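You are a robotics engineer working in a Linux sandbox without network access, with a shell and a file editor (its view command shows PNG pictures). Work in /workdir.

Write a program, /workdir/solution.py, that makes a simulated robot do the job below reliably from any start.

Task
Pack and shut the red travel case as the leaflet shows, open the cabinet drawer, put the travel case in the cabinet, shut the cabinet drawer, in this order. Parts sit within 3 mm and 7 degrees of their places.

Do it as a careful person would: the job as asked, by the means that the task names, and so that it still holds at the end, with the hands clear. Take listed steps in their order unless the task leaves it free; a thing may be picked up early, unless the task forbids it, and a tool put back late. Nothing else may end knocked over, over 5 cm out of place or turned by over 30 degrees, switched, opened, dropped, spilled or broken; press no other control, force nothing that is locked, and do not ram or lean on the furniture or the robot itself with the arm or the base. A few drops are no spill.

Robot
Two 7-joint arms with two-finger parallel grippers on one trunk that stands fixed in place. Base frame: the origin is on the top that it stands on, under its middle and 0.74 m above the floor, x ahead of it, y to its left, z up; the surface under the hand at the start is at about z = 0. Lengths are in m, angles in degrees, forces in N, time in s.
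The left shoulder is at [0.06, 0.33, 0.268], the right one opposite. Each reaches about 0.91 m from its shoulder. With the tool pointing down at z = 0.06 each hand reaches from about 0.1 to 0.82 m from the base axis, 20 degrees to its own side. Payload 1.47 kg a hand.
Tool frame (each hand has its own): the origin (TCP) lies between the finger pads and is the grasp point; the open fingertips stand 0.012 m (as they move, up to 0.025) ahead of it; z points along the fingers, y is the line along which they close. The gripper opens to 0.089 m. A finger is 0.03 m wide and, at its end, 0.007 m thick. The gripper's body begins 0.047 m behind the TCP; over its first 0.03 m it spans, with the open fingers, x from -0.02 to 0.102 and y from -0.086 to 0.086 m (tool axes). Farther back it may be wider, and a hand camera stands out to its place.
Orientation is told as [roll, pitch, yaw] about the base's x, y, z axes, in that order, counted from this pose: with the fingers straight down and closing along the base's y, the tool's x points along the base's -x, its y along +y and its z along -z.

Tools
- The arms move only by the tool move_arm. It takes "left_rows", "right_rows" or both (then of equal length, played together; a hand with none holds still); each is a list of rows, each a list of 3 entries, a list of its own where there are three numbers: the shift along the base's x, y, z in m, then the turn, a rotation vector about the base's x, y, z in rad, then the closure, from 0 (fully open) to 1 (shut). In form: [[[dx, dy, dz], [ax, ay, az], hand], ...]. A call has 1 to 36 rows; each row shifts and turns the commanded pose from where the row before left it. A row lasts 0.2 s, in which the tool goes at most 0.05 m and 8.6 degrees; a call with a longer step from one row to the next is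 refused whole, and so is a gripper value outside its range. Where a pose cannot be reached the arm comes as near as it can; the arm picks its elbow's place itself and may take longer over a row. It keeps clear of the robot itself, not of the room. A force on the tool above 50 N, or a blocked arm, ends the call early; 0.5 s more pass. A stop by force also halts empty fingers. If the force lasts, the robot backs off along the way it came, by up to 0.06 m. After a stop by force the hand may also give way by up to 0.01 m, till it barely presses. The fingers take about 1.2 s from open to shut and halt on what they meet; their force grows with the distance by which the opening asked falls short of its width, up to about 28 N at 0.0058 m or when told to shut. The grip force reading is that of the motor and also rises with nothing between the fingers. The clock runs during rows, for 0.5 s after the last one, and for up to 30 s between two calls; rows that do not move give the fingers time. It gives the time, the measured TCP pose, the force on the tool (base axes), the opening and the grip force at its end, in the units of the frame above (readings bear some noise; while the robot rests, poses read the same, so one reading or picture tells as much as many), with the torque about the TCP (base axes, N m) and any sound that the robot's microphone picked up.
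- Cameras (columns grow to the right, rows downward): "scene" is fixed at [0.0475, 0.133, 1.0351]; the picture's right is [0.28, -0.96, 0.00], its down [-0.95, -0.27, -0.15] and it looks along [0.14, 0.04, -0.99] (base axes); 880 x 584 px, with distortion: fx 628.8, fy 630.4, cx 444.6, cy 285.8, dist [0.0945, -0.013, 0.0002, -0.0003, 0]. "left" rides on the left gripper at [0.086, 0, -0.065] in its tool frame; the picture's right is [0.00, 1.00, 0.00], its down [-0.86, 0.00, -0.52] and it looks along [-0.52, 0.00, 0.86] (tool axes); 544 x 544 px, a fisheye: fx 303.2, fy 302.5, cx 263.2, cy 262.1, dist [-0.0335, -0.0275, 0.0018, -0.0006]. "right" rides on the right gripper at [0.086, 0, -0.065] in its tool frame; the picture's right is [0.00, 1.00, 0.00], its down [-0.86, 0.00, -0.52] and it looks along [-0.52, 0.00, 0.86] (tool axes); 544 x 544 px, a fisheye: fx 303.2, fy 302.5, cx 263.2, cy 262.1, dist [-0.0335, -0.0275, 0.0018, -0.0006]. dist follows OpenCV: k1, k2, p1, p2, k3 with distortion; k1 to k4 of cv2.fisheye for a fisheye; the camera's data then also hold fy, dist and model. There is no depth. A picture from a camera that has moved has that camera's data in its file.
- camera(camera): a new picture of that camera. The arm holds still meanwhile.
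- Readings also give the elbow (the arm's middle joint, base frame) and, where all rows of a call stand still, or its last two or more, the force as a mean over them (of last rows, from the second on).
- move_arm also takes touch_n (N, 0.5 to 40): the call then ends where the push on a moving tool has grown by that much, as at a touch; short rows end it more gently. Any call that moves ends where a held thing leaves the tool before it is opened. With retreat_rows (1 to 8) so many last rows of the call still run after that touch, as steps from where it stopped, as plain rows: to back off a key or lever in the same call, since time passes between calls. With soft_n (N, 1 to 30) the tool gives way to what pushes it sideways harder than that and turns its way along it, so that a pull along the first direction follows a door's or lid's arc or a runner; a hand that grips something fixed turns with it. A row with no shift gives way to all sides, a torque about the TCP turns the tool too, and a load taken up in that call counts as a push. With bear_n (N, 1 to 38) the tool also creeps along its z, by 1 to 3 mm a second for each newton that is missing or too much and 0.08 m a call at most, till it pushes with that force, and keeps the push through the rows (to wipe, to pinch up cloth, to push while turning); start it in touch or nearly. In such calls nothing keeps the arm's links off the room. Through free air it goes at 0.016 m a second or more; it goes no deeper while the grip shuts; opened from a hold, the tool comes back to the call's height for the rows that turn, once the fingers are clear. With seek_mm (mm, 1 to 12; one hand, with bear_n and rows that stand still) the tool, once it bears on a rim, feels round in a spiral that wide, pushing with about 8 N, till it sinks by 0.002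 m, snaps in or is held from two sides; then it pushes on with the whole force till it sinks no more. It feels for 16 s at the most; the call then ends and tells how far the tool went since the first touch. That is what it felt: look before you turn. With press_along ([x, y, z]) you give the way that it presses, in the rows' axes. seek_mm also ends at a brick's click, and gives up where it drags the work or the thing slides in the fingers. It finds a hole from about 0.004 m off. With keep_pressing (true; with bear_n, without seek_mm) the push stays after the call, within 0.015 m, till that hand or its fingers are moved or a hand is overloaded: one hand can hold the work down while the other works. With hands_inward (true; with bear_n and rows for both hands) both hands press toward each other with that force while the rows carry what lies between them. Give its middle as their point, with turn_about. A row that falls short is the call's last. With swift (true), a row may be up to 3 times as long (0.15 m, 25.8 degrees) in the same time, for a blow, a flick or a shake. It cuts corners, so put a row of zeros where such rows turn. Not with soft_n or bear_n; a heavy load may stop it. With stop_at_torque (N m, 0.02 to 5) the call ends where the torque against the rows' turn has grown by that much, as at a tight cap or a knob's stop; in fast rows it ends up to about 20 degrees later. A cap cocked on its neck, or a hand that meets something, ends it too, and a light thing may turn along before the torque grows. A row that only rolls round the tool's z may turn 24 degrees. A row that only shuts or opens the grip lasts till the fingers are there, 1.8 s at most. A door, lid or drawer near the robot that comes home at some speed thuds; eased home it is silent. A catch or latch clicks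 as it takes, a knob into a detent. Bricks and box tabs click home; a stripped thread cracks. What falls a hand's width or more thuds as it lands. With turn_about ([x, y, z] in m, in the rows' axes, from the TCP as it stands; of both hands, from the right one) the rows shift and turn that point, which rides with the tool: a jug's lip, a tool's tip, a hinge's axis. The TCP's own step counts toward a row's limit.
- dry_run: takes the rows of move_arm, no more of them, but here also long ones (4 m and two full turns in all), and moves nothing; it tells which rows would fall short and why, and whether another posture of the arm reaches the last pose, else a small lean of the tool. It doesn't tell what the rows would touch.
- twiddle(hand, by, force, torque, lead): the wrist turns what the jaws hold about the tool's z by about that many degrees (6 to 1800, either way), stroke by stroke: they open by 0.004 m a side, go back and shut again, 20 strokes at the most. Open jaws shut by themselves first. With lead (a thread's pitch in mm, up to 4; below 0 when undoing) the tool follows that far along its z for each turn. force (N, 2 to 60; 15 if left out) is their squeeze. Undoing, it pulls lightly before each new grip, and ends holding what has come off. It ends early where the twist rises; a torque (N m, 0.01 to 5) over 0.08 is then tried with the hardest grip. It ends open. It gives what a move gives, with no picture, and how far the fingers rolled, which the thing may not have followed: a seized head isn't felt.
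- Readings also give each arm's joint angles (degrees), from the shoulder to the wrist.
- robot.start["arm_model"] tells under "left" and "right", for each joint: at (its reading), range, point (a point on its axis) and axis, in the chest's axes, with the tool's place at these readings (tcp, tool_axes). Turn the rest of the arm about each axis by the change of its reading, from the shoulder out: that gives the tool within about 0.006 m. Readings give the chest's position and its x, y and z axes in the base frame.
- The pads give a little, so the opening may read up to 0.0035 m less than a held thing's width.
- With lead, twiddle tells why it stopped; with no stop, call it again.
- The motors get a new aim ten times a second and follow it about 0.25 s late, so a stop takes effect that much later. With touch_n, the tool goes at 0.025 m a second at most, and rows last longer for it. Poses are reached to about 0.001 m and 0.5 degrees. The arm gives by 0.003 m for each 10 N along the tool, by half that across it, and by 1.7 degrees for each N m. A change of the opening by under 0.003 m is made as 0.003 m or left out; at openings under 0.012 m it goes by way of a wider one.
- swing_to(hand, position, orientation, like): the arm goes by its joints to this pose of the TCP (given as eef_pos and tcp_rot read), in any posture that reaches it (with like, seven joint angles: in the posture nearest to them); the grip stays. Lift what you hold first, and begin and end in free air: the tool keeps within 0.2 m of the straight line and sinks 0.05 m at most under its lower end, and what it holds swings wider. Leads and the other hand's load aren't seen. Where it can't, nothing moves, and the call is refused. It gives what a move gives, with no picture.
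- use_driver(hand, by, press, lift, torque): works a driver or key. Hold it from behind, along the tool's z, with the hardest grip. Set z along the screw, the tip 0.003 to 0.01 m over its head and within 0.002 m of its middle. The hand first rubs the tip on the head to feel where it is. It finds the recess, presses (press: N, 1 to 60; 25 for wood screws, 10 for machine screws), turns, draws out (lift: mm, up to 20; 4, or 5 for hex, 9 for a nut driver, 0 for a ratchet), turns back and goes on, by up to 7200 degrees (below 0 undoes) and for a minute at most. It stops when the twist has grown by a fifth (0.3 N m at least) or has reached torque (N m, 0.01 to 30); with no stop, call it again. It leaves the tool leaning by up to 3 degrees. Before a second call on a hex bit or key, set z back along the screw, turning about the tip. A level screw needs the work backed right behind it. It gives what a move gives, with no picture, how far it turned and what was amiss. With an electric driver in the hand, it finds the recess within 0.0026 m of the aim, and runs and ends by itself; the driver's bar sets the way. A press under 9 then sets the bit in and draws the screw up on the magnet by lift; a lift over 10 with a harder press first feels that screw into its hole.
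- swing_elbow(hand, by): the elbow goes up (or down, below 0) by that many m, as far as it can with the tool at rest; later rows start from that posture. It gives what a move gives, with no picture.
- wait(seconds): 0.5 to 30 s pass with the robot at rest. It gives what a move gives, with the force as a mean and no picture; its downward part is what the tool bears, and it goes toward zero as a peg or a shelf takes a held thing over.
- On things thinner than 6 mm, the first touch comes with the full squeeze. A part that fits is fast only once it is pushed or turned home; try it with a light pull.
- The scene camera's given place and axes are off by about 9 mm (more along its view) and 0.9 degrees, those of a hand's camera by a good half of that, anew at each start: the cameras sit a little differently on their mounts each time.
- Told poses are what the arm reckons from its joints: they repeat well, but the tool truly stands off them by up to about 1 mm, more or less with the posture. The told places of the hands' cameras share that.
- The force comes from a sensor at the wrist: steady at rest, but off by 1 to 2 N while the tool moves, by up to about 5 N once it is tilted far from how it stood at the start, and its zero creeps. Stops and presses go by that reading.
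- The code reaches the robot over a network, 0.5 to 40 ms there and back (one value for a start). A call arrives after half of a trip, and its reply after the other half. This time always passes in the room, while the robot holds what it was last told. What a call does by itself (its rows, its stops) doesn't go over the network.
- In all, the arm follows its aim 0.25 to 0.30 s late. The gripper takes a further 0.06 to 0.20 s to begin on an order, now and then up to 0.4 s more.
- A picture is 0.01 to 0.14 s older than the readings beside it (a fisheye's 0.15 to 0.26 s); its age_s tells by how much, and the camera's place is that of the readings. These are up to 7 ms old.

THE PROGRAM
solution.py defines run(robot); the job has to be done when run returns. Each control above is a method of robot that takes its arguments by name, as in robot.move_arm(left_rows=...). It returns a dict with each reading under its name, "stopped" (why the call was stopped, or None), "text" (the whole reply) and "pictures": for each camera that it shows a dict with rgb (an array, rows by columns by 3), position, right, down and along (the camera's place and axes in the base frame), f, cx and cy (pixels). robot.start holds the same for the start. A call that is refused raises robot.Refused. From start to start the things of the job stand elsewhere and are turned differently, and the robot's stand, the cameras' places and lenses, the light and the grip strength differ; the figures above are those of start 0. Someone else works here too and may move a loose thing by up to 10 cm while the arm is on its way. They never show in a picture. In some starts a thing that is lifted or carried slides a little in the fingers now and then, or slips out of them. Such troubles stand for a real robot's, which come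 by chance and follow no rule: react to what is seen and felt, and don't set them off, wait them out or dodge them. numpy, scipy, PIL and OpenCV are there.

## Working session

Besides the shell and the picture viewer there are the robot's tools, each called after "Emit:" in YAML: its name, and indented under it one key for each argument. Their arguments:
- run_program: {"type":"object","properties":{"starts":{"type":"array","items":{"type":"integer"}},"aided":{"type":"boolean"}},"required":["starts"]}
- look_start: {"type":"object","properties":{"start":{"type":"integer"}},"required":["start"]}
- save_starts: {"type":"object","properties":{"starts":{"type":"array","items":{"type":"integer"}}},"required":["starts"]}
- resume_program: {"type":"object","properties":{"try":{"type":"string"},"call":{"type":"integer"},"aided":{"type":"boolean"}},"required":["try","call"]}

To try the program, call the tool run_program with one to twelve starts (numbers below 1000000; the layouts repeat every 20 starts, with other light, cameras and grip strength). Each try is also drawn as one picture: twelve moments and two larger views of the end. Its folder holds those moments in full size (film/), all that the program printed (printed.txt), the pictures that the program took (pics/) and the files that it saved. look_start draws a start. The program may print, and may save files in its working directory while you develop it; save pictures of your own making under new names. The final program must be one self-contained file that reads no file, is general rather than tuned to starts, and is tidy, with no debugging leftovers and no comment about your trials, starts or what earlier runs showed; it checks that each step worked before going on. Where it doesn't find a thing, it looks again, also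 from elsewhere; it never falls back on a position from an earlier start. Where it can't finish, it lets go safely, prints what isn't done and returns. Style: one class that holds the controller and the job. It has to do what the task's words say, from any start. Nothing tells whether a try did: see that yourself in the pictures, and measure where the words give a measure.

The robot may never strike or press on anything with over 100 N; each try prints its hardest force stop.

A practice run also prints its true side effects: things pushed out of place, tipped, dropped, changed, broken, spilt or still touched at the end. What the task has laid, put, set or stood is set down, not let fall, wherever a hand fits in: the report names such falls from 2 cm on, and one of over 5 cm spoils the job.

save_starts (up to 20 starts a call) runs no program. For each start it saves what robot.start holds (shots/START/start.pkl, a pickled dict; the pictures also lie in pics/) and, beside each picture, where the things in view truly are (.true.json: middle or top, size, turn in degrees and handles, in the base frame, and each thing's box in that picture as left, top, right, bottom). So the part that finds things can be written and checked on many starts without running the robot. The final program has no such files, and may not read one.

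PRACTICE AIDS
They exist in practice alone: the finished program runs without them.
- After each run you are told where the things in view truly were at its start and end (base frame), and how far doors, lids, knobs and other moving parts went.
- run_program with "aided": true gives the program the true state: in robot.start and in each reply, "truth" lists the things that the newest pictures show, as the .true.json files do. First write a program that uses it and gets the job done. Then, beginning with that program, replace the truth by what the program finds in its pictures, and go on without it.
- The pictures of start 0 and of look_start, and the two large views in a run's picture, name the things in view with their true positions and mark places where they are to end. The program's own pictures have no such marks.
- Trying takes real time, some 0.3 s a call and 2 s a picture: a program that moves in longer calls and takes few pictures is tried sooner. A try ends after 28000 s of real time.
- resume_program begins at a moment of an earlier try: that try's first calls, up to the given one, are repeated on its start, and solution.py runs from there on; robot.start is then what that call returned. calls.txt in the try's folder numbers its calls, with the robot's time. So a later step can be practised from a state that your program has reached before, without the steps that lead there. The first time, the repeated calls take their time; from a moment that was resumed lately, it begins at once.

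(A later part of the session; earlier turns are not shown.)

Emit:
run_program:
  starts: [7,8,9,10,11,12]
  aided: true

```text
start 7: the program ran to its end; ended at 1565 s after 978 calls; force stops 0; side effects: none; picture: runs/047_start7/film.png
truly, at the start (base frame, m): travel case middle [0.251, -0.046, 0.007], turned 84.0 degrees; knurled cuticle pusher middle [0.113, -0.184, 0.02], turned -89.0 degrees; brass ear pick middle [0.209, -0.183, 0.02], turned -89.0 degrees; pocket nail file middle [0.145, -0.184, 0.02], turned -89.0 degrees; fingernail clipper middle [0.081, -0.185, 0.021], turned -89.0 degrees; slant tweezers middle [0.241, -0.182, 0.021], turned -89.0 degrees; toenail clipper middle [0.177, -0.183, 0.022], turned -89.0 degrees; cabinet drawer middle [0.331, 0.279, 0.034], slid to 0.0 (shut 0.0, open 0.135); manicure leaflet middle [0.542, -0.181, 0.133], turned -81.0 degrees; one drawer cabinet middle [0.358, 0.287, 0.046], turned -72.0 degrees; toenail clipper elastic middle [0.264, -0.069, 0.008], slid to -0.0 (shut 0.0, open 0.004); slant tweezers elastic middle [0.248, -0.068, 0.007], slid to -0.0 (shut 0.0, open 0.004); fingernail clipper elastic middle [0.232, -0.066, 0.007], slid to -0.0 (shut 0.0, open 0.004); pocket nail file elastic middle [0.207, -0.064, 0.009], slid to -0.0 (shut 0.0, open 0.004); brass ear pick elastic middle [0.191, -0.062, 0.009], slid to -0.0 (shut 0.0, open 0.004); tool rest middle [0.161, -0.183, 0.009], turned -89.0 degrees
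truly, at the end (base frame, m): travel case middle [0.307, -0.209, 0.007], turned 1.0 degrees; cabinet drawer middle [0.236, 0.202, 0.034], slid to 0.1096 (shut 0.0, open 0.135); cabinet top [0.242, 0.205, 0.023], turned -65.0 degrees; tool rest middle [0.218, -0.043, 0.009], turned -69.0 degrees; one drawer cabinet middle [0.362, 0.26, 0.046], turned -65.0 degrees; travel case lid middle [0.307, -0.209, 0.023], turned to -0.0 degrees (shut 0.0, open 180.0); manicure leaflet middle [0.542, -0.181, 0.133], turned -81.0 degrees
truly, parts that move: cabinet drawer slides from 0 (shut) to 135 (open) mm: 0 at the start, 0 to 112.6 on the way, 109.6 at the end; toenail clipper elastic slides from 0 (shut) to 4 (open) mm: -0 at the start, -0 to 0.4 on the way, 0.4 at the end; slant tweezers elastic slides from 0 (shut) to 4 (open) mm: -0 at the start, -0 to 0.5 on the way, 0.4 at the end; fingernail clipper elastic slides from 0 (shut) to 4 (open) mm: -0 at the start, -0 to 0.3 on the way, 0.2 at the end; pocket nail file elastic slides from 0 (shut) to 4 (open) mm: -0 at the start, -0 to 0.3 on the way, 0.3 at the end; brass ear pick elastic slides from 0 (shut) to 4 (open) mm: -0 at the start, -0 to 0.3 on the way, 0.3 at the end; knurled cuticle pusher elastic slides from 0 (shut) to 4 (open) mm: -0 at the start, -0 to 0.3 on the way, 0.3 at the end; travel case lid turns from 0 (shut) to 180 (open) degrees: 180 at the start, -0 to 181 on the way, -0 at the end
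open the drawer: the drawer does not go all the way
open the drawer: the drawer does not go all the way
open the drawer: the drawer does not go all the way
open the drawer: the drawer does not go all the way
Not done: open the drawer, put the case in the drawer, shut the drawer, tidy up

start 8: the program ran to its end; ended at 1012 s after 643 calls; force stops 0; side effects: none; picture: runs/047_start8/film.png
truly, at the start (base frame, m): travel case middle [0.304, -0.028, 0.007], turned -74.0 degrees; knurled cuticle pusher middle [0.235, -0.201, 0.02], turned -83.0 degrees; brass ear pick middle [0.33, -0.189, 0.02], turned -83.0 degrees; pocket nail file middle [0.266, -0.197, 0.02], turned -83.0 degrees; fingernail clipper middle [0.203, -0.205, 0.021], turned -83.0 degrees; slant tweezers middle [0.362, -0.185, 0.021], turned -83.0 degrees; toenail clipper middle [0.298, -0.193, 0.022], turned -83.0 degrees; cabinet drawer middle [0.401, 0.362, 0.034], slid to 0.0 (shut 0.0, open 0.135); manicure leaflet middle [0.534, -0.071, 0.133], turned -81.0 degrees; one drawer cabinet middle [0.429, 0.356, 0.046], turned -102.0 degrees; travel case lid middle [0.36, -0.012, 0.004], turned to 180.0 degrees (shut 0.0, open 180.0); knurled cuticle pusher elastic middle [0.37, 0.013, 0.009], slid to -0.0 (shut 0.0, open 0.004); brass ear pick elastic middle [0.354, 0.009, 0.009], slid to -0.0 (shut 0.0, open 0.004); pocket nail file elastic middle [0.338, 0.004, 0.009], slid to -0.0 (shut 0.0, open 0.004); fingernail clipper elastic middle [0.315, -0.002, 0.007], slid to -0.0 (shut 0.0, open 0.004); slant tweezers elastic middle [0.299, -0.006, 0.007], slid to -0.0 (shut 0.0, open 0.004)
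truly, at the end (base frame, m): cabinet drawer middle [0.401, 0.362, 0.034], slid to 0.0 (shut 0.0, open 0.135); one drawer cabinet middle [0.429, 0.356, 0.046], turned -102.0 degrees
truly, parts that move: cabinet drawer slides from 0 (shut) to 135 (open) mm: 0 at the start, 0 to 135 on the way, 0 at the end; travel case lid turns from 0 (shut) to 180 (open) degrees: 180 at the start, -0 to 181 on the way, -0 at the end; knurled cuticle pusher elastic slides from 0 (shut) to 4 (open) mm: -0 at the start, -0 to 0.3 on the way, 0.3 at the end; brass ear pick elastic slides from 0 (shut) to 4 (open) mm: -0 at the start, -0 to 0.3 on the way, 0.3 at the end; pocket nail file elastic slides from 0 (shut) to 4 (open) mm: -0 at the start, -0 to 0.3 on the way, 0.3 at the end; fingernail clipper elastic slides from 0 (shut) to 4 (open) mm: -0 at the start, -0 to 0.4 on the way, 0.3 at the end; slant tweezers elastic slides from 0 (shut) to 4 (open) mm: -0 at the start, -0 to 0.5 on the way, 0.4 at the end; toenail clipper elastic slides from 0 (shut) to 4 (open) mm: -0 at the start, -0 to 0.4 on the way, 0.4 at the end
Done.

start 9: the program ran to its end; ended at 992 s after 635 calls; force stops 0; side effects: none; picture: runs/047_start9/film.png
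truly, at the start (base frame, m): travel case middle [0.354, -0.166, 0.007], turned 95.0 degrees; knurled cuticle pusher middle [0.099, -0.192, 0.02], turned -90.0 degrees; brass ear pick middle [0.195, -0.192, 0.02], turned -90.0 degrees; pocket nail file middle [0.131, -0.192, 0.02], turned -90.0 degrees; fingernail clipper middle [0.067, -0.192, 0.021], turned -90.0 degrees; slant tweezers middle [0.227, -0.192, 0.021], turned -90.0 degrees; toenail clipper middle [0.163, -0.192, 0.022], turned -90.0 degrees; cabinet drawer middle [0.372, 0.206, 0.034], slid to 0.0 (shut 0.0, open 0.135); one drawer cabinet middle [0.401, 0.209, 0.046], turned -84.0 degrees; manicure leaflet middle [0.542, -0.197, 0.133], turned -87.0 degrees; toenail clipper elastic middle [0.371, -0.187, 0.008], slid to -0.0 (shut 0.0, open 0.004); slant tweezers elastic middle [0.355, -0.188, 0.007], slid to -0.0 (shut 0.0, open 0.004); fingernail clipper elastic middle [0.339, -0.19, 0.007], slid to -0.0 (shut 0.0, open 0.004); pocket nail file elastic middle [0.315, -0.192, 0.009], slid to -0.0 (shut 0.0, open 0.004); brass ear pick elastic middle [0.298, -0.194, 0.009], slid to -0.0 (shut 0.0, open 0.004); knurled cuticle pusher elastic middle [0.282, -0.195, 0.009], slid to -0.0 (shut 0.0, open 0.004)
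truly, at the end (base frame, m): cabinet drawer middle [0.372, 0.206, 0.034], slid to 0.0 (shut 0.0, open 0.135)
truly, parts that move: cabinet drawer slides from 0 (shut) to 135 (open) mm: 0 at the start, 0 to 135 on the way, 0 at the end; toenail clipper elastic slides from 0 (shut) to 4 (open) mm: -0 at the start, -0 to 0.5 on the way, 0.4 at the end; slant tweezers elastic slides from 0 (shut) to 4 (open) mm: -0 at the start, -0 to 0.5 on the way, 0.4 at the end; fingernail clipper elastic slides from 0 (shut) to 4 (open) mm: -0 at the start, -0 to 0.6 on the way, 0.5 at the end; pocket nail file elastic slides from 0 (shut) to 4 (open) mm: -0 at the start, -0 to 0.3 on the way, 0.3 at the end; brass ear pick elastic slides from 0 (shut) to 4 (open) mm: -0 at the start, -0 to 0.3 on the way, 0.3 at the end; knurled cuticle pusher elastic slides from 0 (shut) to 4 (open) mm: -0 at the start, -0 to 0.3 on the way, 0.3 at the end; travel case lid turns from 0 (shut) to 180 (open) degrees: 180 at the start, -0 to 181 on the way, -0 at the end
make room to work: the right arm stopped: stopped in row 31 (right hand): the held thing left the tool; the commanded pose is now the measured one
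Done.

start 10: the program ran to its end; ended at 1271 s after 782 calls; force stops 0; side effects: none; picture: runs/047_start10/film.png
truly, at the start (base frame, m): travel case middle [0.414, -0.084, 0.007], turned 6.0 degrees; knurled cuticle pusher middle [0.348, -0.182, 0.02], turned -95.0 degrees; brass ear pick middle [0.444, -0.191, 0.02], turned -95.0 degrees; pocket nail file middle [0.38, -0.185, 0.02], turned -95.0 degrees; fingernail clipper middle [0.317, -0.179, 0.021], turned -95.0 degrees; slant tweezers middle [0.476, -0.194, 0.021], turned -95.0 degrees; toenail clipper middle [0.412, -0.188, 0.022], turned -95.0 degrees; cabinet drawer middle [0.378, 0.232, 0.034], slid to 0.0 (shut 0.0, open 0.135); one drawer cabinet middle [0.407, 0.232, 0.046], turned -90.0 degrees; knurled cuticle pusher elastic middle [0.384, -0.012, 0.009], slid to -0.0 (shut 0.0, open 0.004); tool rest middle [0.396, -0.186, 0.009], turned -95.0 degrees; travel case lid middle [0.408, -0.026, 0.004], turned to 180.0 degrees (shut 0.0, open 180.0); brass ear pick elastic middle [0.386, -0.029, 0.009], slid to -0.0 (shut 0.0, open 0.004); toenail clipper elastic middle [0.394, -0.102, 0.008], slid to -0.0 (shut 0.0, open 0.004); slant tweezers elastic middle [0.392, -0.085, 0.007], slid to -0.0 (shut 0.0, open 0.004); pocket nail file elastic middle [0.388, -0.045, 0.009], slid to -0.0 (shut 0.0, open 0.004)
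truly, at the end (base frame, m): cabinet drawer middle [0.378, 0.231, 0.034], slid to -0.0 (shut 0.0, open 0.135)
truly, parts that move: cabinet drawer slides from 0 (shut) to 135 (open) mm: 0 at the start, 0 to 135 on the way, -0 at the end; knurled cuticle pusher elastic slides from 0 (shut) to 4 (open) mm: -0 at the start, -0 to 0.3 on the way, 0.3 at the end; travel case lid turns from 0 (shut) to 180 (open) degrees: 180 at the start, -0 to 181 on the way, -0 at the end; brass ear pick elastic slides from 0 (shut) to 4 (open) mm: -0 at the start, -0 to 0.3 on the way, 0.3 at the end; toenail clipper elastic slides from 0 (shut) to 4 (open) mm: -0 at the start, -0 to 0.4 on the way, 0.3 at the end; slant tweezers elastic slides from 0 (shut) to 4 (open) mm: -0 at the start, -0 to 0.5 on the way, 0.4 at the end; pocket nail file elastic slides from 0 (shut) to 4 (open) mm: -0 at the start, -0 to 0.3 on the way, 0.3 at the end; fingernail clipper elastic slides from 0 (shut) to 4 (open) mm: -0 at the start, -0 to 0.5 on the way, 0.3 at the end
Done.

start 11: the program ran to its end; ended at 990 s after 634 calls; force stops 0; side effects: none; picture: runs/047_start11/film.png
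truly, at the start (base frame, m): travel case middle [0.321, -0.062, 0.007], turned -41.0 degrees; knurled cuticle pusher middle [0.181, -0.222, 0.02], turned -96.0 degrees; brass ear pick middle [0.276, -0.232, 0.02], turned -96.0 degrees; pocket nail file middle [0.213, -0.225, 0.02], turned -96.0 degrees; fingernail clipper middle [0.149, -0.219, 0.021], turned -96.0 degrees; slant tweezers middle [0.308, -0.235, 0.021], turned -96.0 degrees; toenail clipper middle [0.244, -0.228, 0.022], turned -96.0 degrees; cabinet drawer middle [0.384, 0.248, 0.034], slid to 0.0 (shut 0.0, open 0.135); one drawer cabinet middle [0.411, 0.256, 0.046], turned -73.0 degrees; knurled cuticle pusher elastic middle [0.353, 0.009, 0.009], slid to -0.0 (shut 0.0, open 0.004); brass ear pick elastic middle [0.342, -0.004, 0.009], slid to -0.0 (shut 0.0, open 0.004); pocket nail file elastic middle [0.332, -0.016, 0.009], slid to -0.0 (shut 0.0, open 0.004); travel case lid middle [0.359, -0.018, 0.004], turned to 180.0 degrees (shut 0.0, open 180.0); fingernail clipper elastic middle [0.316, -0.035, 0.007], slid to -0.0 (shut 0.0, open 0.004); manicure leaflet middle [0.581, -0.174, 0.133], turned -79.0 degrees; slant tweezers elastic middle [0.305, -0.047, 0.007], slid to -0.0 (shut 0.0, open 0.004)
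truly, at the end (base frame, m): travel case middle [0.382, 0.248, 0.03], turned -73.0 degrees; cabinet drawer middle [0.383, 0.248, 0.034], slid to -0.0 (shut 0.0, open 0.135)
truly, parts that move: cabinet drawer slides from 0 (shut) to 135 (open) mm: 0 at the start, 0 to 135 on the way, -0 at the end; knurled cuticle pusher elastic slides from 0 (shut) to 4 (open) mm: -0 at the start, -0 to 0.3 on the way, 0.3 at the end; brass ear pick elastic slides from 0 (shut) to 4 (open) mm: -0 at the start, -0 to 0.3 on the way, 0.3 at the end; pocket nail file elastic slides from 0 (shut) to 4 (open) mm: -0 at the start, -0 to 0.3 on the way, 0.3 at the end; travel case lid turns from 0 (shut) to 180 (open) degrees: 180 at the start, -0 to 181 on the way, -0 at the end; fingernail clipper elastic slides from 0 (shut) to 4 (open) mm: -0 at the start, -0 to 0.5 on the way, 0.4 at the end; slant tweezers elastic slides from 0 (shut) to 4 (open) mm: -0 at the start, -0 to 0.5 on the way, 0.5 at the end; toenail clipper elastic slides from 0 (shut) to 4 (open) mm: -0 at the start, -0 to 0.4 on the way, 0.3 at the end
Done.

start 12: the program ran to its end; ended at 751 s after 539 calls; force stops 0; side effects: none; picture: runs/047_start12/film.png
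truly, at the start (base frame, m): travel case middle [0.395, -0.098, 0.007], turned -122.0 degrees; knurled cuticle pusher middle [0.308, -0.299, 0.02], turned -82.0 degrees; brass ear pick middle [0.403, -0.286, 0.02], turned -82.0 degrees; pocket nail file middle [0.34, -0.294, 0.02], turned -82.0 degrees; fingernail clipper middle [0.276, -0.303, 0.021], turned -82.0 degrees; slant tweezers middle [0.435, -0.281, 0.021], turned -82.0 degrees; toenail clipper middle [0.372, -0.29, 0.022], turned -82.0 degrees; cabinet drawer middle [0.427, 0.239, 0.034], slid to 0.0 (shut 0.0, open 0.135); one drawer cabinet middle [0.452, 0.225, 0.046], turned -119.0 degrees; manicure leaflet middle [0.609, -0.163, 0.133], turned -92.0 degrees; tool rest middle [0.356, -0.292, 0.009], turned -82.0 degrees; travel case lid middle [0.445, -0.128, 0.004], turned to 180.0 degrees (shut 0.0, open 180.0); knurled cuticle pusher elastic middle [0.47, -0.118, 0.009], slid to -0.0 (shut 0.0, open 0.004); brass ear pick elastic middle [0.456, -0.11, 0.009], slid to -0.0 (shut 0.0, open 0.004); pocket nail file elastic middle [0.442, -0.101, 0.009], slid to -0.0 (shut 0.0, open 0.004); fingernail clipper elastic middle [0.421, -0.088, 0.007], slid to -0.0 (shut 0.0, open 0.004)
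truly, at the end (base frame, m): travel case middle [0.34, -0.091, 0.007], turned -137.0 degrees; knurled cuticle pusher middle [0.409, -0.13, 0.009], turned -138.0 degrees; brass ear pick middle [0.395, -0.119, 0.009], turned -138.0 degrees; pocket nail file middle [0.385, -0.107, 0.009], turned -136.0 degrees; fingernail clipper middle [0.366, -0.088, 0.008], turned -137.0 degrees; slant tweezers middle [0.396, -0.227, 0.004], turned 159.0 degrees; toenail clipper middle [0.344, -0.064, 0.009], turned -136.0 degrees; cabinet drawer middle [0.427, 0.239, 0.034], slid to 0.0 (shut 0.0, open 0.135); tool rest middle [0.355, -0.292, 0.009], turned -82.0 degrees; travel case lid middle [0.38, -0.133, 0.004], turned to 180.0 degrees (shut 0.0, open 180.0); knurled cuticle pusher elastic middle [0.407, -0.13, 0.009], slid to 0.0003 (shut 0.0, open 0.004); brass ear pick elastic middle [0.396, -0.118, 0.009], slid to 0.0003 (shut 0.0, open 0.004); pocket nail file elastic middle [0.384, -0.106, 0.009], slid to 0.0003 (shut 0.0, open 0.004); fingernail clipper elastic middle [0.368, -0.089, 0.008], slid to 0.0003 (shut 0.0, open 0.004); slant tweezers elastic middle [0.357, -0.077, 0.007], slid to -0.0 (shut 0.0, open 0.004); toenail clipper elastic middle [0.345, -0.065, 0.008], slid to 0.0004 (shut 0.0, open 0.004)
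truly, parts that move: cabinet drawer slides from 0 (shut) to 135 (open) mm: 0 at the start, 0 to 0 on the way, 0 at the end; travel case lid turns from 0 (shut) to 180 (open) degrees: 180 at the start, 180 to 181 on the way, 180 at the end; knurled cuticle pusher elastic slides from 0 (shut) to 4 (open) mm: -0 at the start, -0 to 0.3 on the way, 0.3 at the end; brass ear pick elastic slides from 0 (shut) to 4 (open) mm: -0 at the start, -0 to 0.3 on the way, 0.3 at the end; pocket nail file elastic slides from 0 (shut) to 4 (open) mm: -0 at the start, -0 to 0.3 on the way, 0.3 at the end; fingernail clipper elastic slides from 0 (shut) to 4 (open) mm: -0 at the start, -0 to 0.4 on the way, 0.3 at the end; toenail clipper elastic slides from 0 (shut) to 4 (open) mm: -0 at the start, -0 to 0.5 on the way, 0.4 at the end; slant tweezers elastic slides from 0 (shut) to 4 (open) mm: -0 at the start, -0 to -0 on the way, -0 at the end
make room to work: the right arm stopped: stopped in row 6 (right hand): the held thing left the tool; the commanded pose is now the measured one
pack the tweezers: the right arm stopped: stopped in row 7 (right hand): the held thing left the tool; the commanded pose is now the measured one
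pack the tweezers: the tweezers is not to be seen
pack the tweezers: the tweezers is not to be seen
pack the tweezers: the tweezers is not to be seen
Not done: pack the tweezers, shut the case, clear the drawer's way, open the drawer, put the case in the drawer, shut the drawer, tidy up
```

```bash
cd /workdir && wc -l dev/?_*.py
```

```text
  122 dev/a_head.py
  158 dev/b_geo.py
  159 dev/c_vis.py
  124 dev/d_plan.py
  722 dev/e_job.py
 1285 total
```

```bash
cd /workdir && cat dev/a_head.py dev/b_geo.py
```

```text
"""Pack the manicure set, shut its travel case and put the case away in the cabinet drawer.

Lengths are in mm and angles in degrees. A place is (x, y, yaw) on the table. A pose is
(x, y, z, yaw, pitch, roll) of a TCP: with all angles zero the fingers point down and the hand's
camera is on the side of the robot; a positive pitch raises the camera.
"""
from collections import namedtuple
from contextlib import contextmanager, suppress
from functools import partial
from itertools import product

import cv2
import numpy as np
from scipy.ndimage import gaussian_filter1d, map_coordinates
from scipy.optimize import least_squares
from scipy.spatial.transform import Rotation

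Setback = RuntimeError

# ---------------------------------------------------------------------------------- the robot

SHOULDER = {'left': np.array([60., 330, 268]), 'right': np.array([60., -330, 268])}
OTHER = {'left': 'right', 'right': 'left'}
SIDE = {'left': 1, 'right': -1}
PARK = {'left': np.array([245., 680, 210, -118, 0, 0]), 'right': np.array([210., -610, 300, 118, 0, 0])}
LOOKOUTS = [('right', 300, -170), ('left', 300, 250), ('right', 330, -400), ('left', 330, 470),
            ('right', 240, -60), ('left', 240, 100)]
COLUMNS = [(60, 330, 62), (60, -330, 62), (10, 0, 55)]  # x, y, radius
HAND_BALLS = np.array([[0, 0, 8, 17], [0, 42, -66, 30], [0, -42, -66, 30], [50, 0, -62, 24], [86, 0, -65, 21],
                       [0, 0, -120, 42], [0, 0, -180, 46], [0, 0, -247, 50]], float)  # x, y, z, radius
CAMERA = np.array([86., 0, -65])
SIGHT = np.array([-.309, 0, .951])  # the line of sight through the picture's free part
FULL_GAP = 88.8
FINGER = 7.  # thickness at the tip

# --------------------------------------------------------------------------------- the things

# The case's frame lies on the middle of its hinge, with y toward the lid. As the leaflet shows,
# each tool ends centred under the loop of its lane with its tip toward -x, the lid's tools first.
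LOOP_X, LOOP_MOUTH = -22., -16.5
LID_FLOOR, BASE_FLOOR, RIM, HINGE, SHUT_HEIGHT = 6.7, 5., 13.4, 13.7, 27.5
HALF = 29.  # from the hinge to the middle of the shut case
RAIL_TOP = 18.
DRAWER_TRAVEL, DRAWER_FLOOR = 135., 23.5
BODY_PITCHES = (0, 12, 25)  # of a grip across the shut case

# lane: y in the case; berth: y on the rest; profile: (x, half width) from the tip to the rear;
# grip and heel: x and height at which the fingertips hold and push the tool; feed: depth in the
# loop, first and last pitch and skew with which it is laid, so that the fingers clear the walls.
Tool = namedtuple('Tool', 'name lane floor berth length width height profile grip heel feed')
TOOLS = [
    Tool('cuticle pusher', 45.3, LID_FLOOR, -48, 80, 6, 4,
         [(-39.5, 1.2), (-34.5, 2.7), (-22.5, 1.2), (-16.5, 3), (24.5, 3), (27.5, 1.2), (34.5, 2), (40.5, .3)],
         (30, -.8), (24, 1.3), (19, -7, -2, -4.5)),
    Tool('ear pick', 28.8, LID_FLOOR, 48, 74, 5, 4,
         [(-37, .8), (-32, 2), (-29, .9), (-15, .9), (-9, 2.5), (36, 2.5), (37, 1.5)],
         (37.5, -1.8), (37, .5), (21, -7, -2.5, 0)),
    Tool('nail file', 12.3, LID_FLOOR, -16, 80, 9, 4,
         [(-40, .3), (-32, 3), (-25, 4), (-10, 4.4), (35, 4.6), (40, 2)],
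         (41, -1), (39.5, .5), (20, -7.5, -2.5, 5)),
    Tool('fingernail clipper', -12.3, BASE_FLOOR, -80, 52, 10, 7,
         [(-26, 1.5), (-20, 3.2), (-10, 4.6), (0, 5), (26, 5)],
         (30, 2.7), (26, .8), (5, -10, -10, 0)),
    Tool('toenail clipper', -45.3, BASE_FLOOR, 16, 62, 12, 7,
         [(-31, 2), (-23, 4), (-12, 5.5), (0, 6), (31, 6)],
         (35, 2.7), (31, .8), (5, -8, -8, 0)),
    Tool('tweezers', -28.8, BASE_FLOOR, 80, 78, 8, 5,
         [(-38, 1.8), (-29, 3.3), (-19, 4.1), (16, 4.1), (40, 1.3)],
         (22, -.6), (39, .5), (14, -6, -2, 0)),
]

# Boxes for keeping clear of things: half length along x, lowest y, highest y, top.
SOLIDS = {'case': [(70, -57, 57, 15)], 'shut case': [(70, -29, 29, 28)], 'rest': [(40, -100, 100, 25)],
          'cabinet': [(129, -94, 94, 92)], 'drawer': [(121, -89, 60, 77), (11, -118, -89, 55)]}


def rectangle(x0, x1, y0, y1):
    return np.array([[x0, y0], [x1, y0], [x1, y1], [x0, y1]], float)


def outline(corners, low, high, facing=1):
    """Stations (x, y, normal x, normal y, low z, high z) on the sides of a polygon."""
    stations = []
    for a, b in zip(corners, np.roll(corners, -1, 0)):
        length = np.linalg.norm(b - a)
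        x, y = (b - a) / length
        stations += [[*(a + s * np.array([x, y])), facing * y, -facing * x, low, high]
                     for s in np.linspace(9, length - 9, 20 if length > 100 else 12)]
    return np.array(stations)


def leaflet_strip(up, columns, half, weight):
    """A level strip of the leaflet's leaning face, that far up from its lower edge."""
    y = .47 * up - 96.5
    return Layer('pink', .88 * up, [rectangle(x - half, x + half, y - 5, y + 5) for x in columns], weight, 0)


# How things look from above: the cell of the finest search and layers of colour. A layer with a
# rim also asks that its colour ends at its polygons.
Layer = namedtuple('Layer', 'colour height polygons weight rim')
HALVES = [rectangle(-67.4, 67.4, 3.15, 54.2), rectangle(-67.4, 67.4, -54.2, -3.15)]
CABINET_TOP = rectangle(-126, 126, -91.5, 91.5)
PATTERNS = {
    'case': (1, [Layer('red', 11, HALVES, 1, 10), Layer('black', 10, [rectangle(-27, -17, -52, 52)], .3, 0)]),
    'shut case': (1, [Layer('red', 22, [rectangle(-69, 69, -27.5, 27.5)], 1, 10)]),
    'rest': (1, [Layer('brown', 6, [rectangle(-40, 40, -100, 100)], 1, 10),
                 Layer('blue', 22, [rectangle(-36, 36, 77, 83)], .3, 0)]),
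    'cabinet': (2, [Layer('orange', 92, [CABINET_TOP], 1, 25)]),
    'drawer': (.5, [Layer('warm', 73, [rectangle(-110, 110, 0, 6)], 1, 0),
                    Layer('warm', 73, [rectangle(-110, 110, -6, 0)], -1, 0)]),
    'knob': (.5, [Layer('brass', 44, [rectangle(-11, 11, -6, 6)], 1, 4)]),
    'leaflet': (2, [leaflet_strip(up, (-133, 0, 133), 45, .25) for up in (48, 95, 172, 205)]
                + [leaflet_strip(up, (0,), 200, -.3) for up in (8, 137)]
                + [leaflet_strip(up, (-200, -67, 67, 200), 8, -.3) for up in (72, 190)]),
}
PATTERNS.update({tool.name: (.4, [Layer('light', .7 * tool.height, [
    np.array(tool.profile + [(x, -y) for x, y in tool.profile[::-1]], float)], 1, 2)]) for tool in TOOLS})

# Sharp edges for exact fits: the colour that ends at them, and their stations.
EDGES = {'case': ('green', np.vstack([outline(half, 11.7, RIM, -1) for half in HALVES])),
         'cabinet': ('orange', np.array([s for s in outline(CABINET_TOP, 86, 92) if s[1] < 30]))}


# ----------------------------------------------------------------------------------- geometry

def at(place, x=0., y=0., z=0., yaw=0., pitch=0., roll=0.):
    """Poses given in the frame of a place, in the base frame. All arguments broadcast."""
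    place = np.asarray(place, float)
    cos, sin = np.cos(np.radians(place[..., 2])), np.sin(np.radians(place[..., 2]))
    return np.stack(np.broadcast_arrays(place[..., 0] + cos * x - sin * y, place[..., 1] + sin * x + cos * y,
                                        z, place[..., 2] + yaw, pitch, roll), -1)


def shifted(place, x=0., y=0., yaw=0.):
    return at(place, x, y, 0., yaw)[..., [0, 1, 3]]


def local(place, points):
    """x and y of points in the frame of a place."""
    cos, sin = np.cos(np.radians(place[..., 2])), np.sin(np.radians(place[..., 2]))
    x, y = points[..., 0] - place[..., 0], points[..., 1] - place[..., 1]
    return cos * x + sin * y, cos * y - sin * x


def axes(pose):
    turn = Rotation.from_euler('ZYX', pose[..., 3:].reshape(-1, 3), degrees=True)
    return (turn.as_matrix() * [-1, 1, -1]).reshape(pose.shape[:-1] + (3, 3))


def by(pose, point):
    """The pose that brings this point of the tool frame to where `pose` has the TCP."""
    return np.concatenate([pose[..., :3] - axes(pose) @ np.asarray(point, float), pose[..., 3:]], -1)


def raised(pose, height):
    return pose + np.multiply.outer(height, [0, 0, 1, 0, 0, 0])


def wrap(angle):
    return (angle + 180) % 360 - 180


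def ramp(value, zero, one):
    return np.clip((value - zero) / (one - zero), 0, 1)


def dot(a, b):
    return (a * b).sum(-1)


def unit(vector):
    return vector / (np.linalg.norm(vector, axis=-1, keepdims=True) + 1e-9)


def grid(*values):
    """All combinations of the values, one array for each argument."""
    return np.array(list(product(*values)), float).T


def fingertip(gap):
    """How far the fingertips stand ahead of the TCP."""
    return 25.2 - (gap - 18) ** 2 / 390


def footprint(name, place):
    """Points on the table around a thing."""
    half, y0, y1, _ = SOLIDS[name][0]
    x, y = grid(np.linspace(-half, half, 4), np.linspace(y0, y1, 4))
    return at(np.asarray(place)[..., None, :], x, y)[..., :3]


def distance(points, name, place):
    """From points to a thing; below zero inside it."""
    x, y = local(place, points)
    z = points[..., 2] + 0 * x
    if name == 'leaflet':
        return np.max([abs(x) - 210, z - 265, .47 * z - .88 * (y + 97)], 0)
    sides = np.array([[abs(x) - half, np.maximum(y0 - y, y - y1), z - top] for half, y0, y1, top in SOLIDS[name]])
    return (np.linalg.norm(np.maximum(sides, 0), axis=1) + np.minimum(sides.max(1), 0)).min(0)


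def clearance(points, things, columns=COLUMNS):
    """From points to the nearest of these things and the robot's columns."""
    shoulder = 15 * ramp(points[..., 2], 110, 150)
    return np.min([np.hypot(points[..., 0] - x, points[..., 1] - y) - radius - shoulder for x, y, radius in columns]
                  + [distance(points, name, place) for name, place in things.items()], 0)


def hand_balls(pose, load=()):
    """Centres and radii of balls that cover a hand and the points that it holds (tool frame)."""
    balls = np.array([*HAND_BALLS, *([*point, 0] for point in load)])
    return pose[..., None, :3] + np.einsum('...ij,kj->...ki', axes(pose), balls[:, :3]), balls[:, 3]


def hand_clearance(pose, things, load=(), columns=()):
    """From a hand to the nearest thing or column."""
    centres, radii = hand_balls(pose, load)
    return (clearance(centres, things, columns) - radii).min(-1)


def hands_apart(poses, other):
    (centres, radii), (others, _) = hand_balls(poses), hand_balls(other)
    return (np.linalg.norm(centres[..., None, :] - others, axis=-1) - radii[:, None] - radii).min((-1, -2))


def posture(hand, pose):
    """With the elbow up: the wrist from the shoulder, the wrist's bend, and the last joint's angle."""
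    frame = axes(pose)
    ahead = frame[..., 2]
    flange = pose[..., :3] - 246.7 * ahead - SHOULDER[hand]
    forearm = flange * [1, 1, 0]
    for _ in range(5):
        outward = unit(forearm - dot(forearm, ahead)[..., None] * ahead)
        wrist = flange - 76 * outward
        span = np.linalg.norm(wrist, axis=-1, keepdims=True)
        rise = np.arcsin(unit(wrist)[..., 2:]) + np.arccos(np.clip((span ** 2 - 34786) / (595.4 * span), -1, 1))
        elbow = 297.7 * (np.cos(rise) * unit(wrist * [1, 1, 0]) + np.sin(rise) * [0, 0, 1])
        forearm = unit(wrist - elbow) - [0, 0, .2]
    bend = np.arccos(np.clip(dot(unit(forearm), ahead), -1, 1))
    twist = np.arctan2(-dot(outward, frame[..., 1]), dot(outward, frame[..., 0]))
    return wrist, np.degrees(bend), np.degrees(twist)


def room(hand, pose, things, load=()):
    """The least margin of a pose to the arm's limits, to the rest of the robot and to things."""
    wrist, bend, twist = posture(hand, pose)
    span = np.linalg.norm(wrist, axis=-1)
    columns = COLUMNS + [(*SHOULDER[OTHER[hand]][:2], 77)]
    return np.min([span - 140, 635 - span, 2 * (bend - 10), 2 * (165 - bend), 2 * (172 - abs(twist)),
                   hand_clearance(pose, things, load, columns),
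                   clearance(wrist + SHOULDER[hand], things, columns) - 52], 0)


def bearing(hand, points):
    return np.degrees(np.arctan2(points[..., 1] - SHOULDER[hand][1], points[..., 0] - SHOULDER[hand][0]))


def winding(hand, pose):
    """A pose's angles with the yaw told from the shoulder, on the branch that the last joint takes."""
    twist = posture(hand, pose)[2]
    return np.r_[twist + wrap(bearing(hand, pose) - pose[3] - 180 - twist), pose[4:]]


def routes(hand, start, goal):
    """Ways that rise from one pose, go level and sink to another, with their costs: dearer if they
    go higher or lower than the higher end, are bowed, or turn first or last instead of on the way."""
    first, last = winding(hand, start), winding(hand, goal)
    way = goal[:2] - start[:2]
    steps = np.linspace(0, 1, int(max(np.linalg.norm(way) / 40, abs(last - first).max() / 7.5)) + 2)[:, None]
    timings = [(steps, steps, 0), (np.vstack([0 * steps, steps]), np.vstack([steps, 1 + 0 * steps]), 2),
               (np.vstack([steps, 1 + 0 * steps]), np.vstack([0 * steps, steps]), 2)]
    low, high = sorted((start[2], goal[2]))
    heights = np.r_[high + np.array([0, 15, 35, 70, 120, 190, 270]), np.arange(low, high - 30, 50)]
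    for height, bow, (gone, turned, cost) in product(heights, (0, 100, -100), timings):
        points = start[:2] + gone * way + bow * np.sin(np.pi * gone) * unit(way[::-1] * [-1, 1])
        angles = first + turned * (last - first)
        angles[:, 0] = bearing(hand, points) - angles[:, 0] - 180
        up, down = (raised(end, np.arange(45, height - end[2], 45)) for end in (start, goal))
        yield (np.vstack([up, np.c_[points, np.full(len(points), height), angles], down[::-1]]),
               cost + abs(height - high) / 40 + abs(bow) / 30)
```

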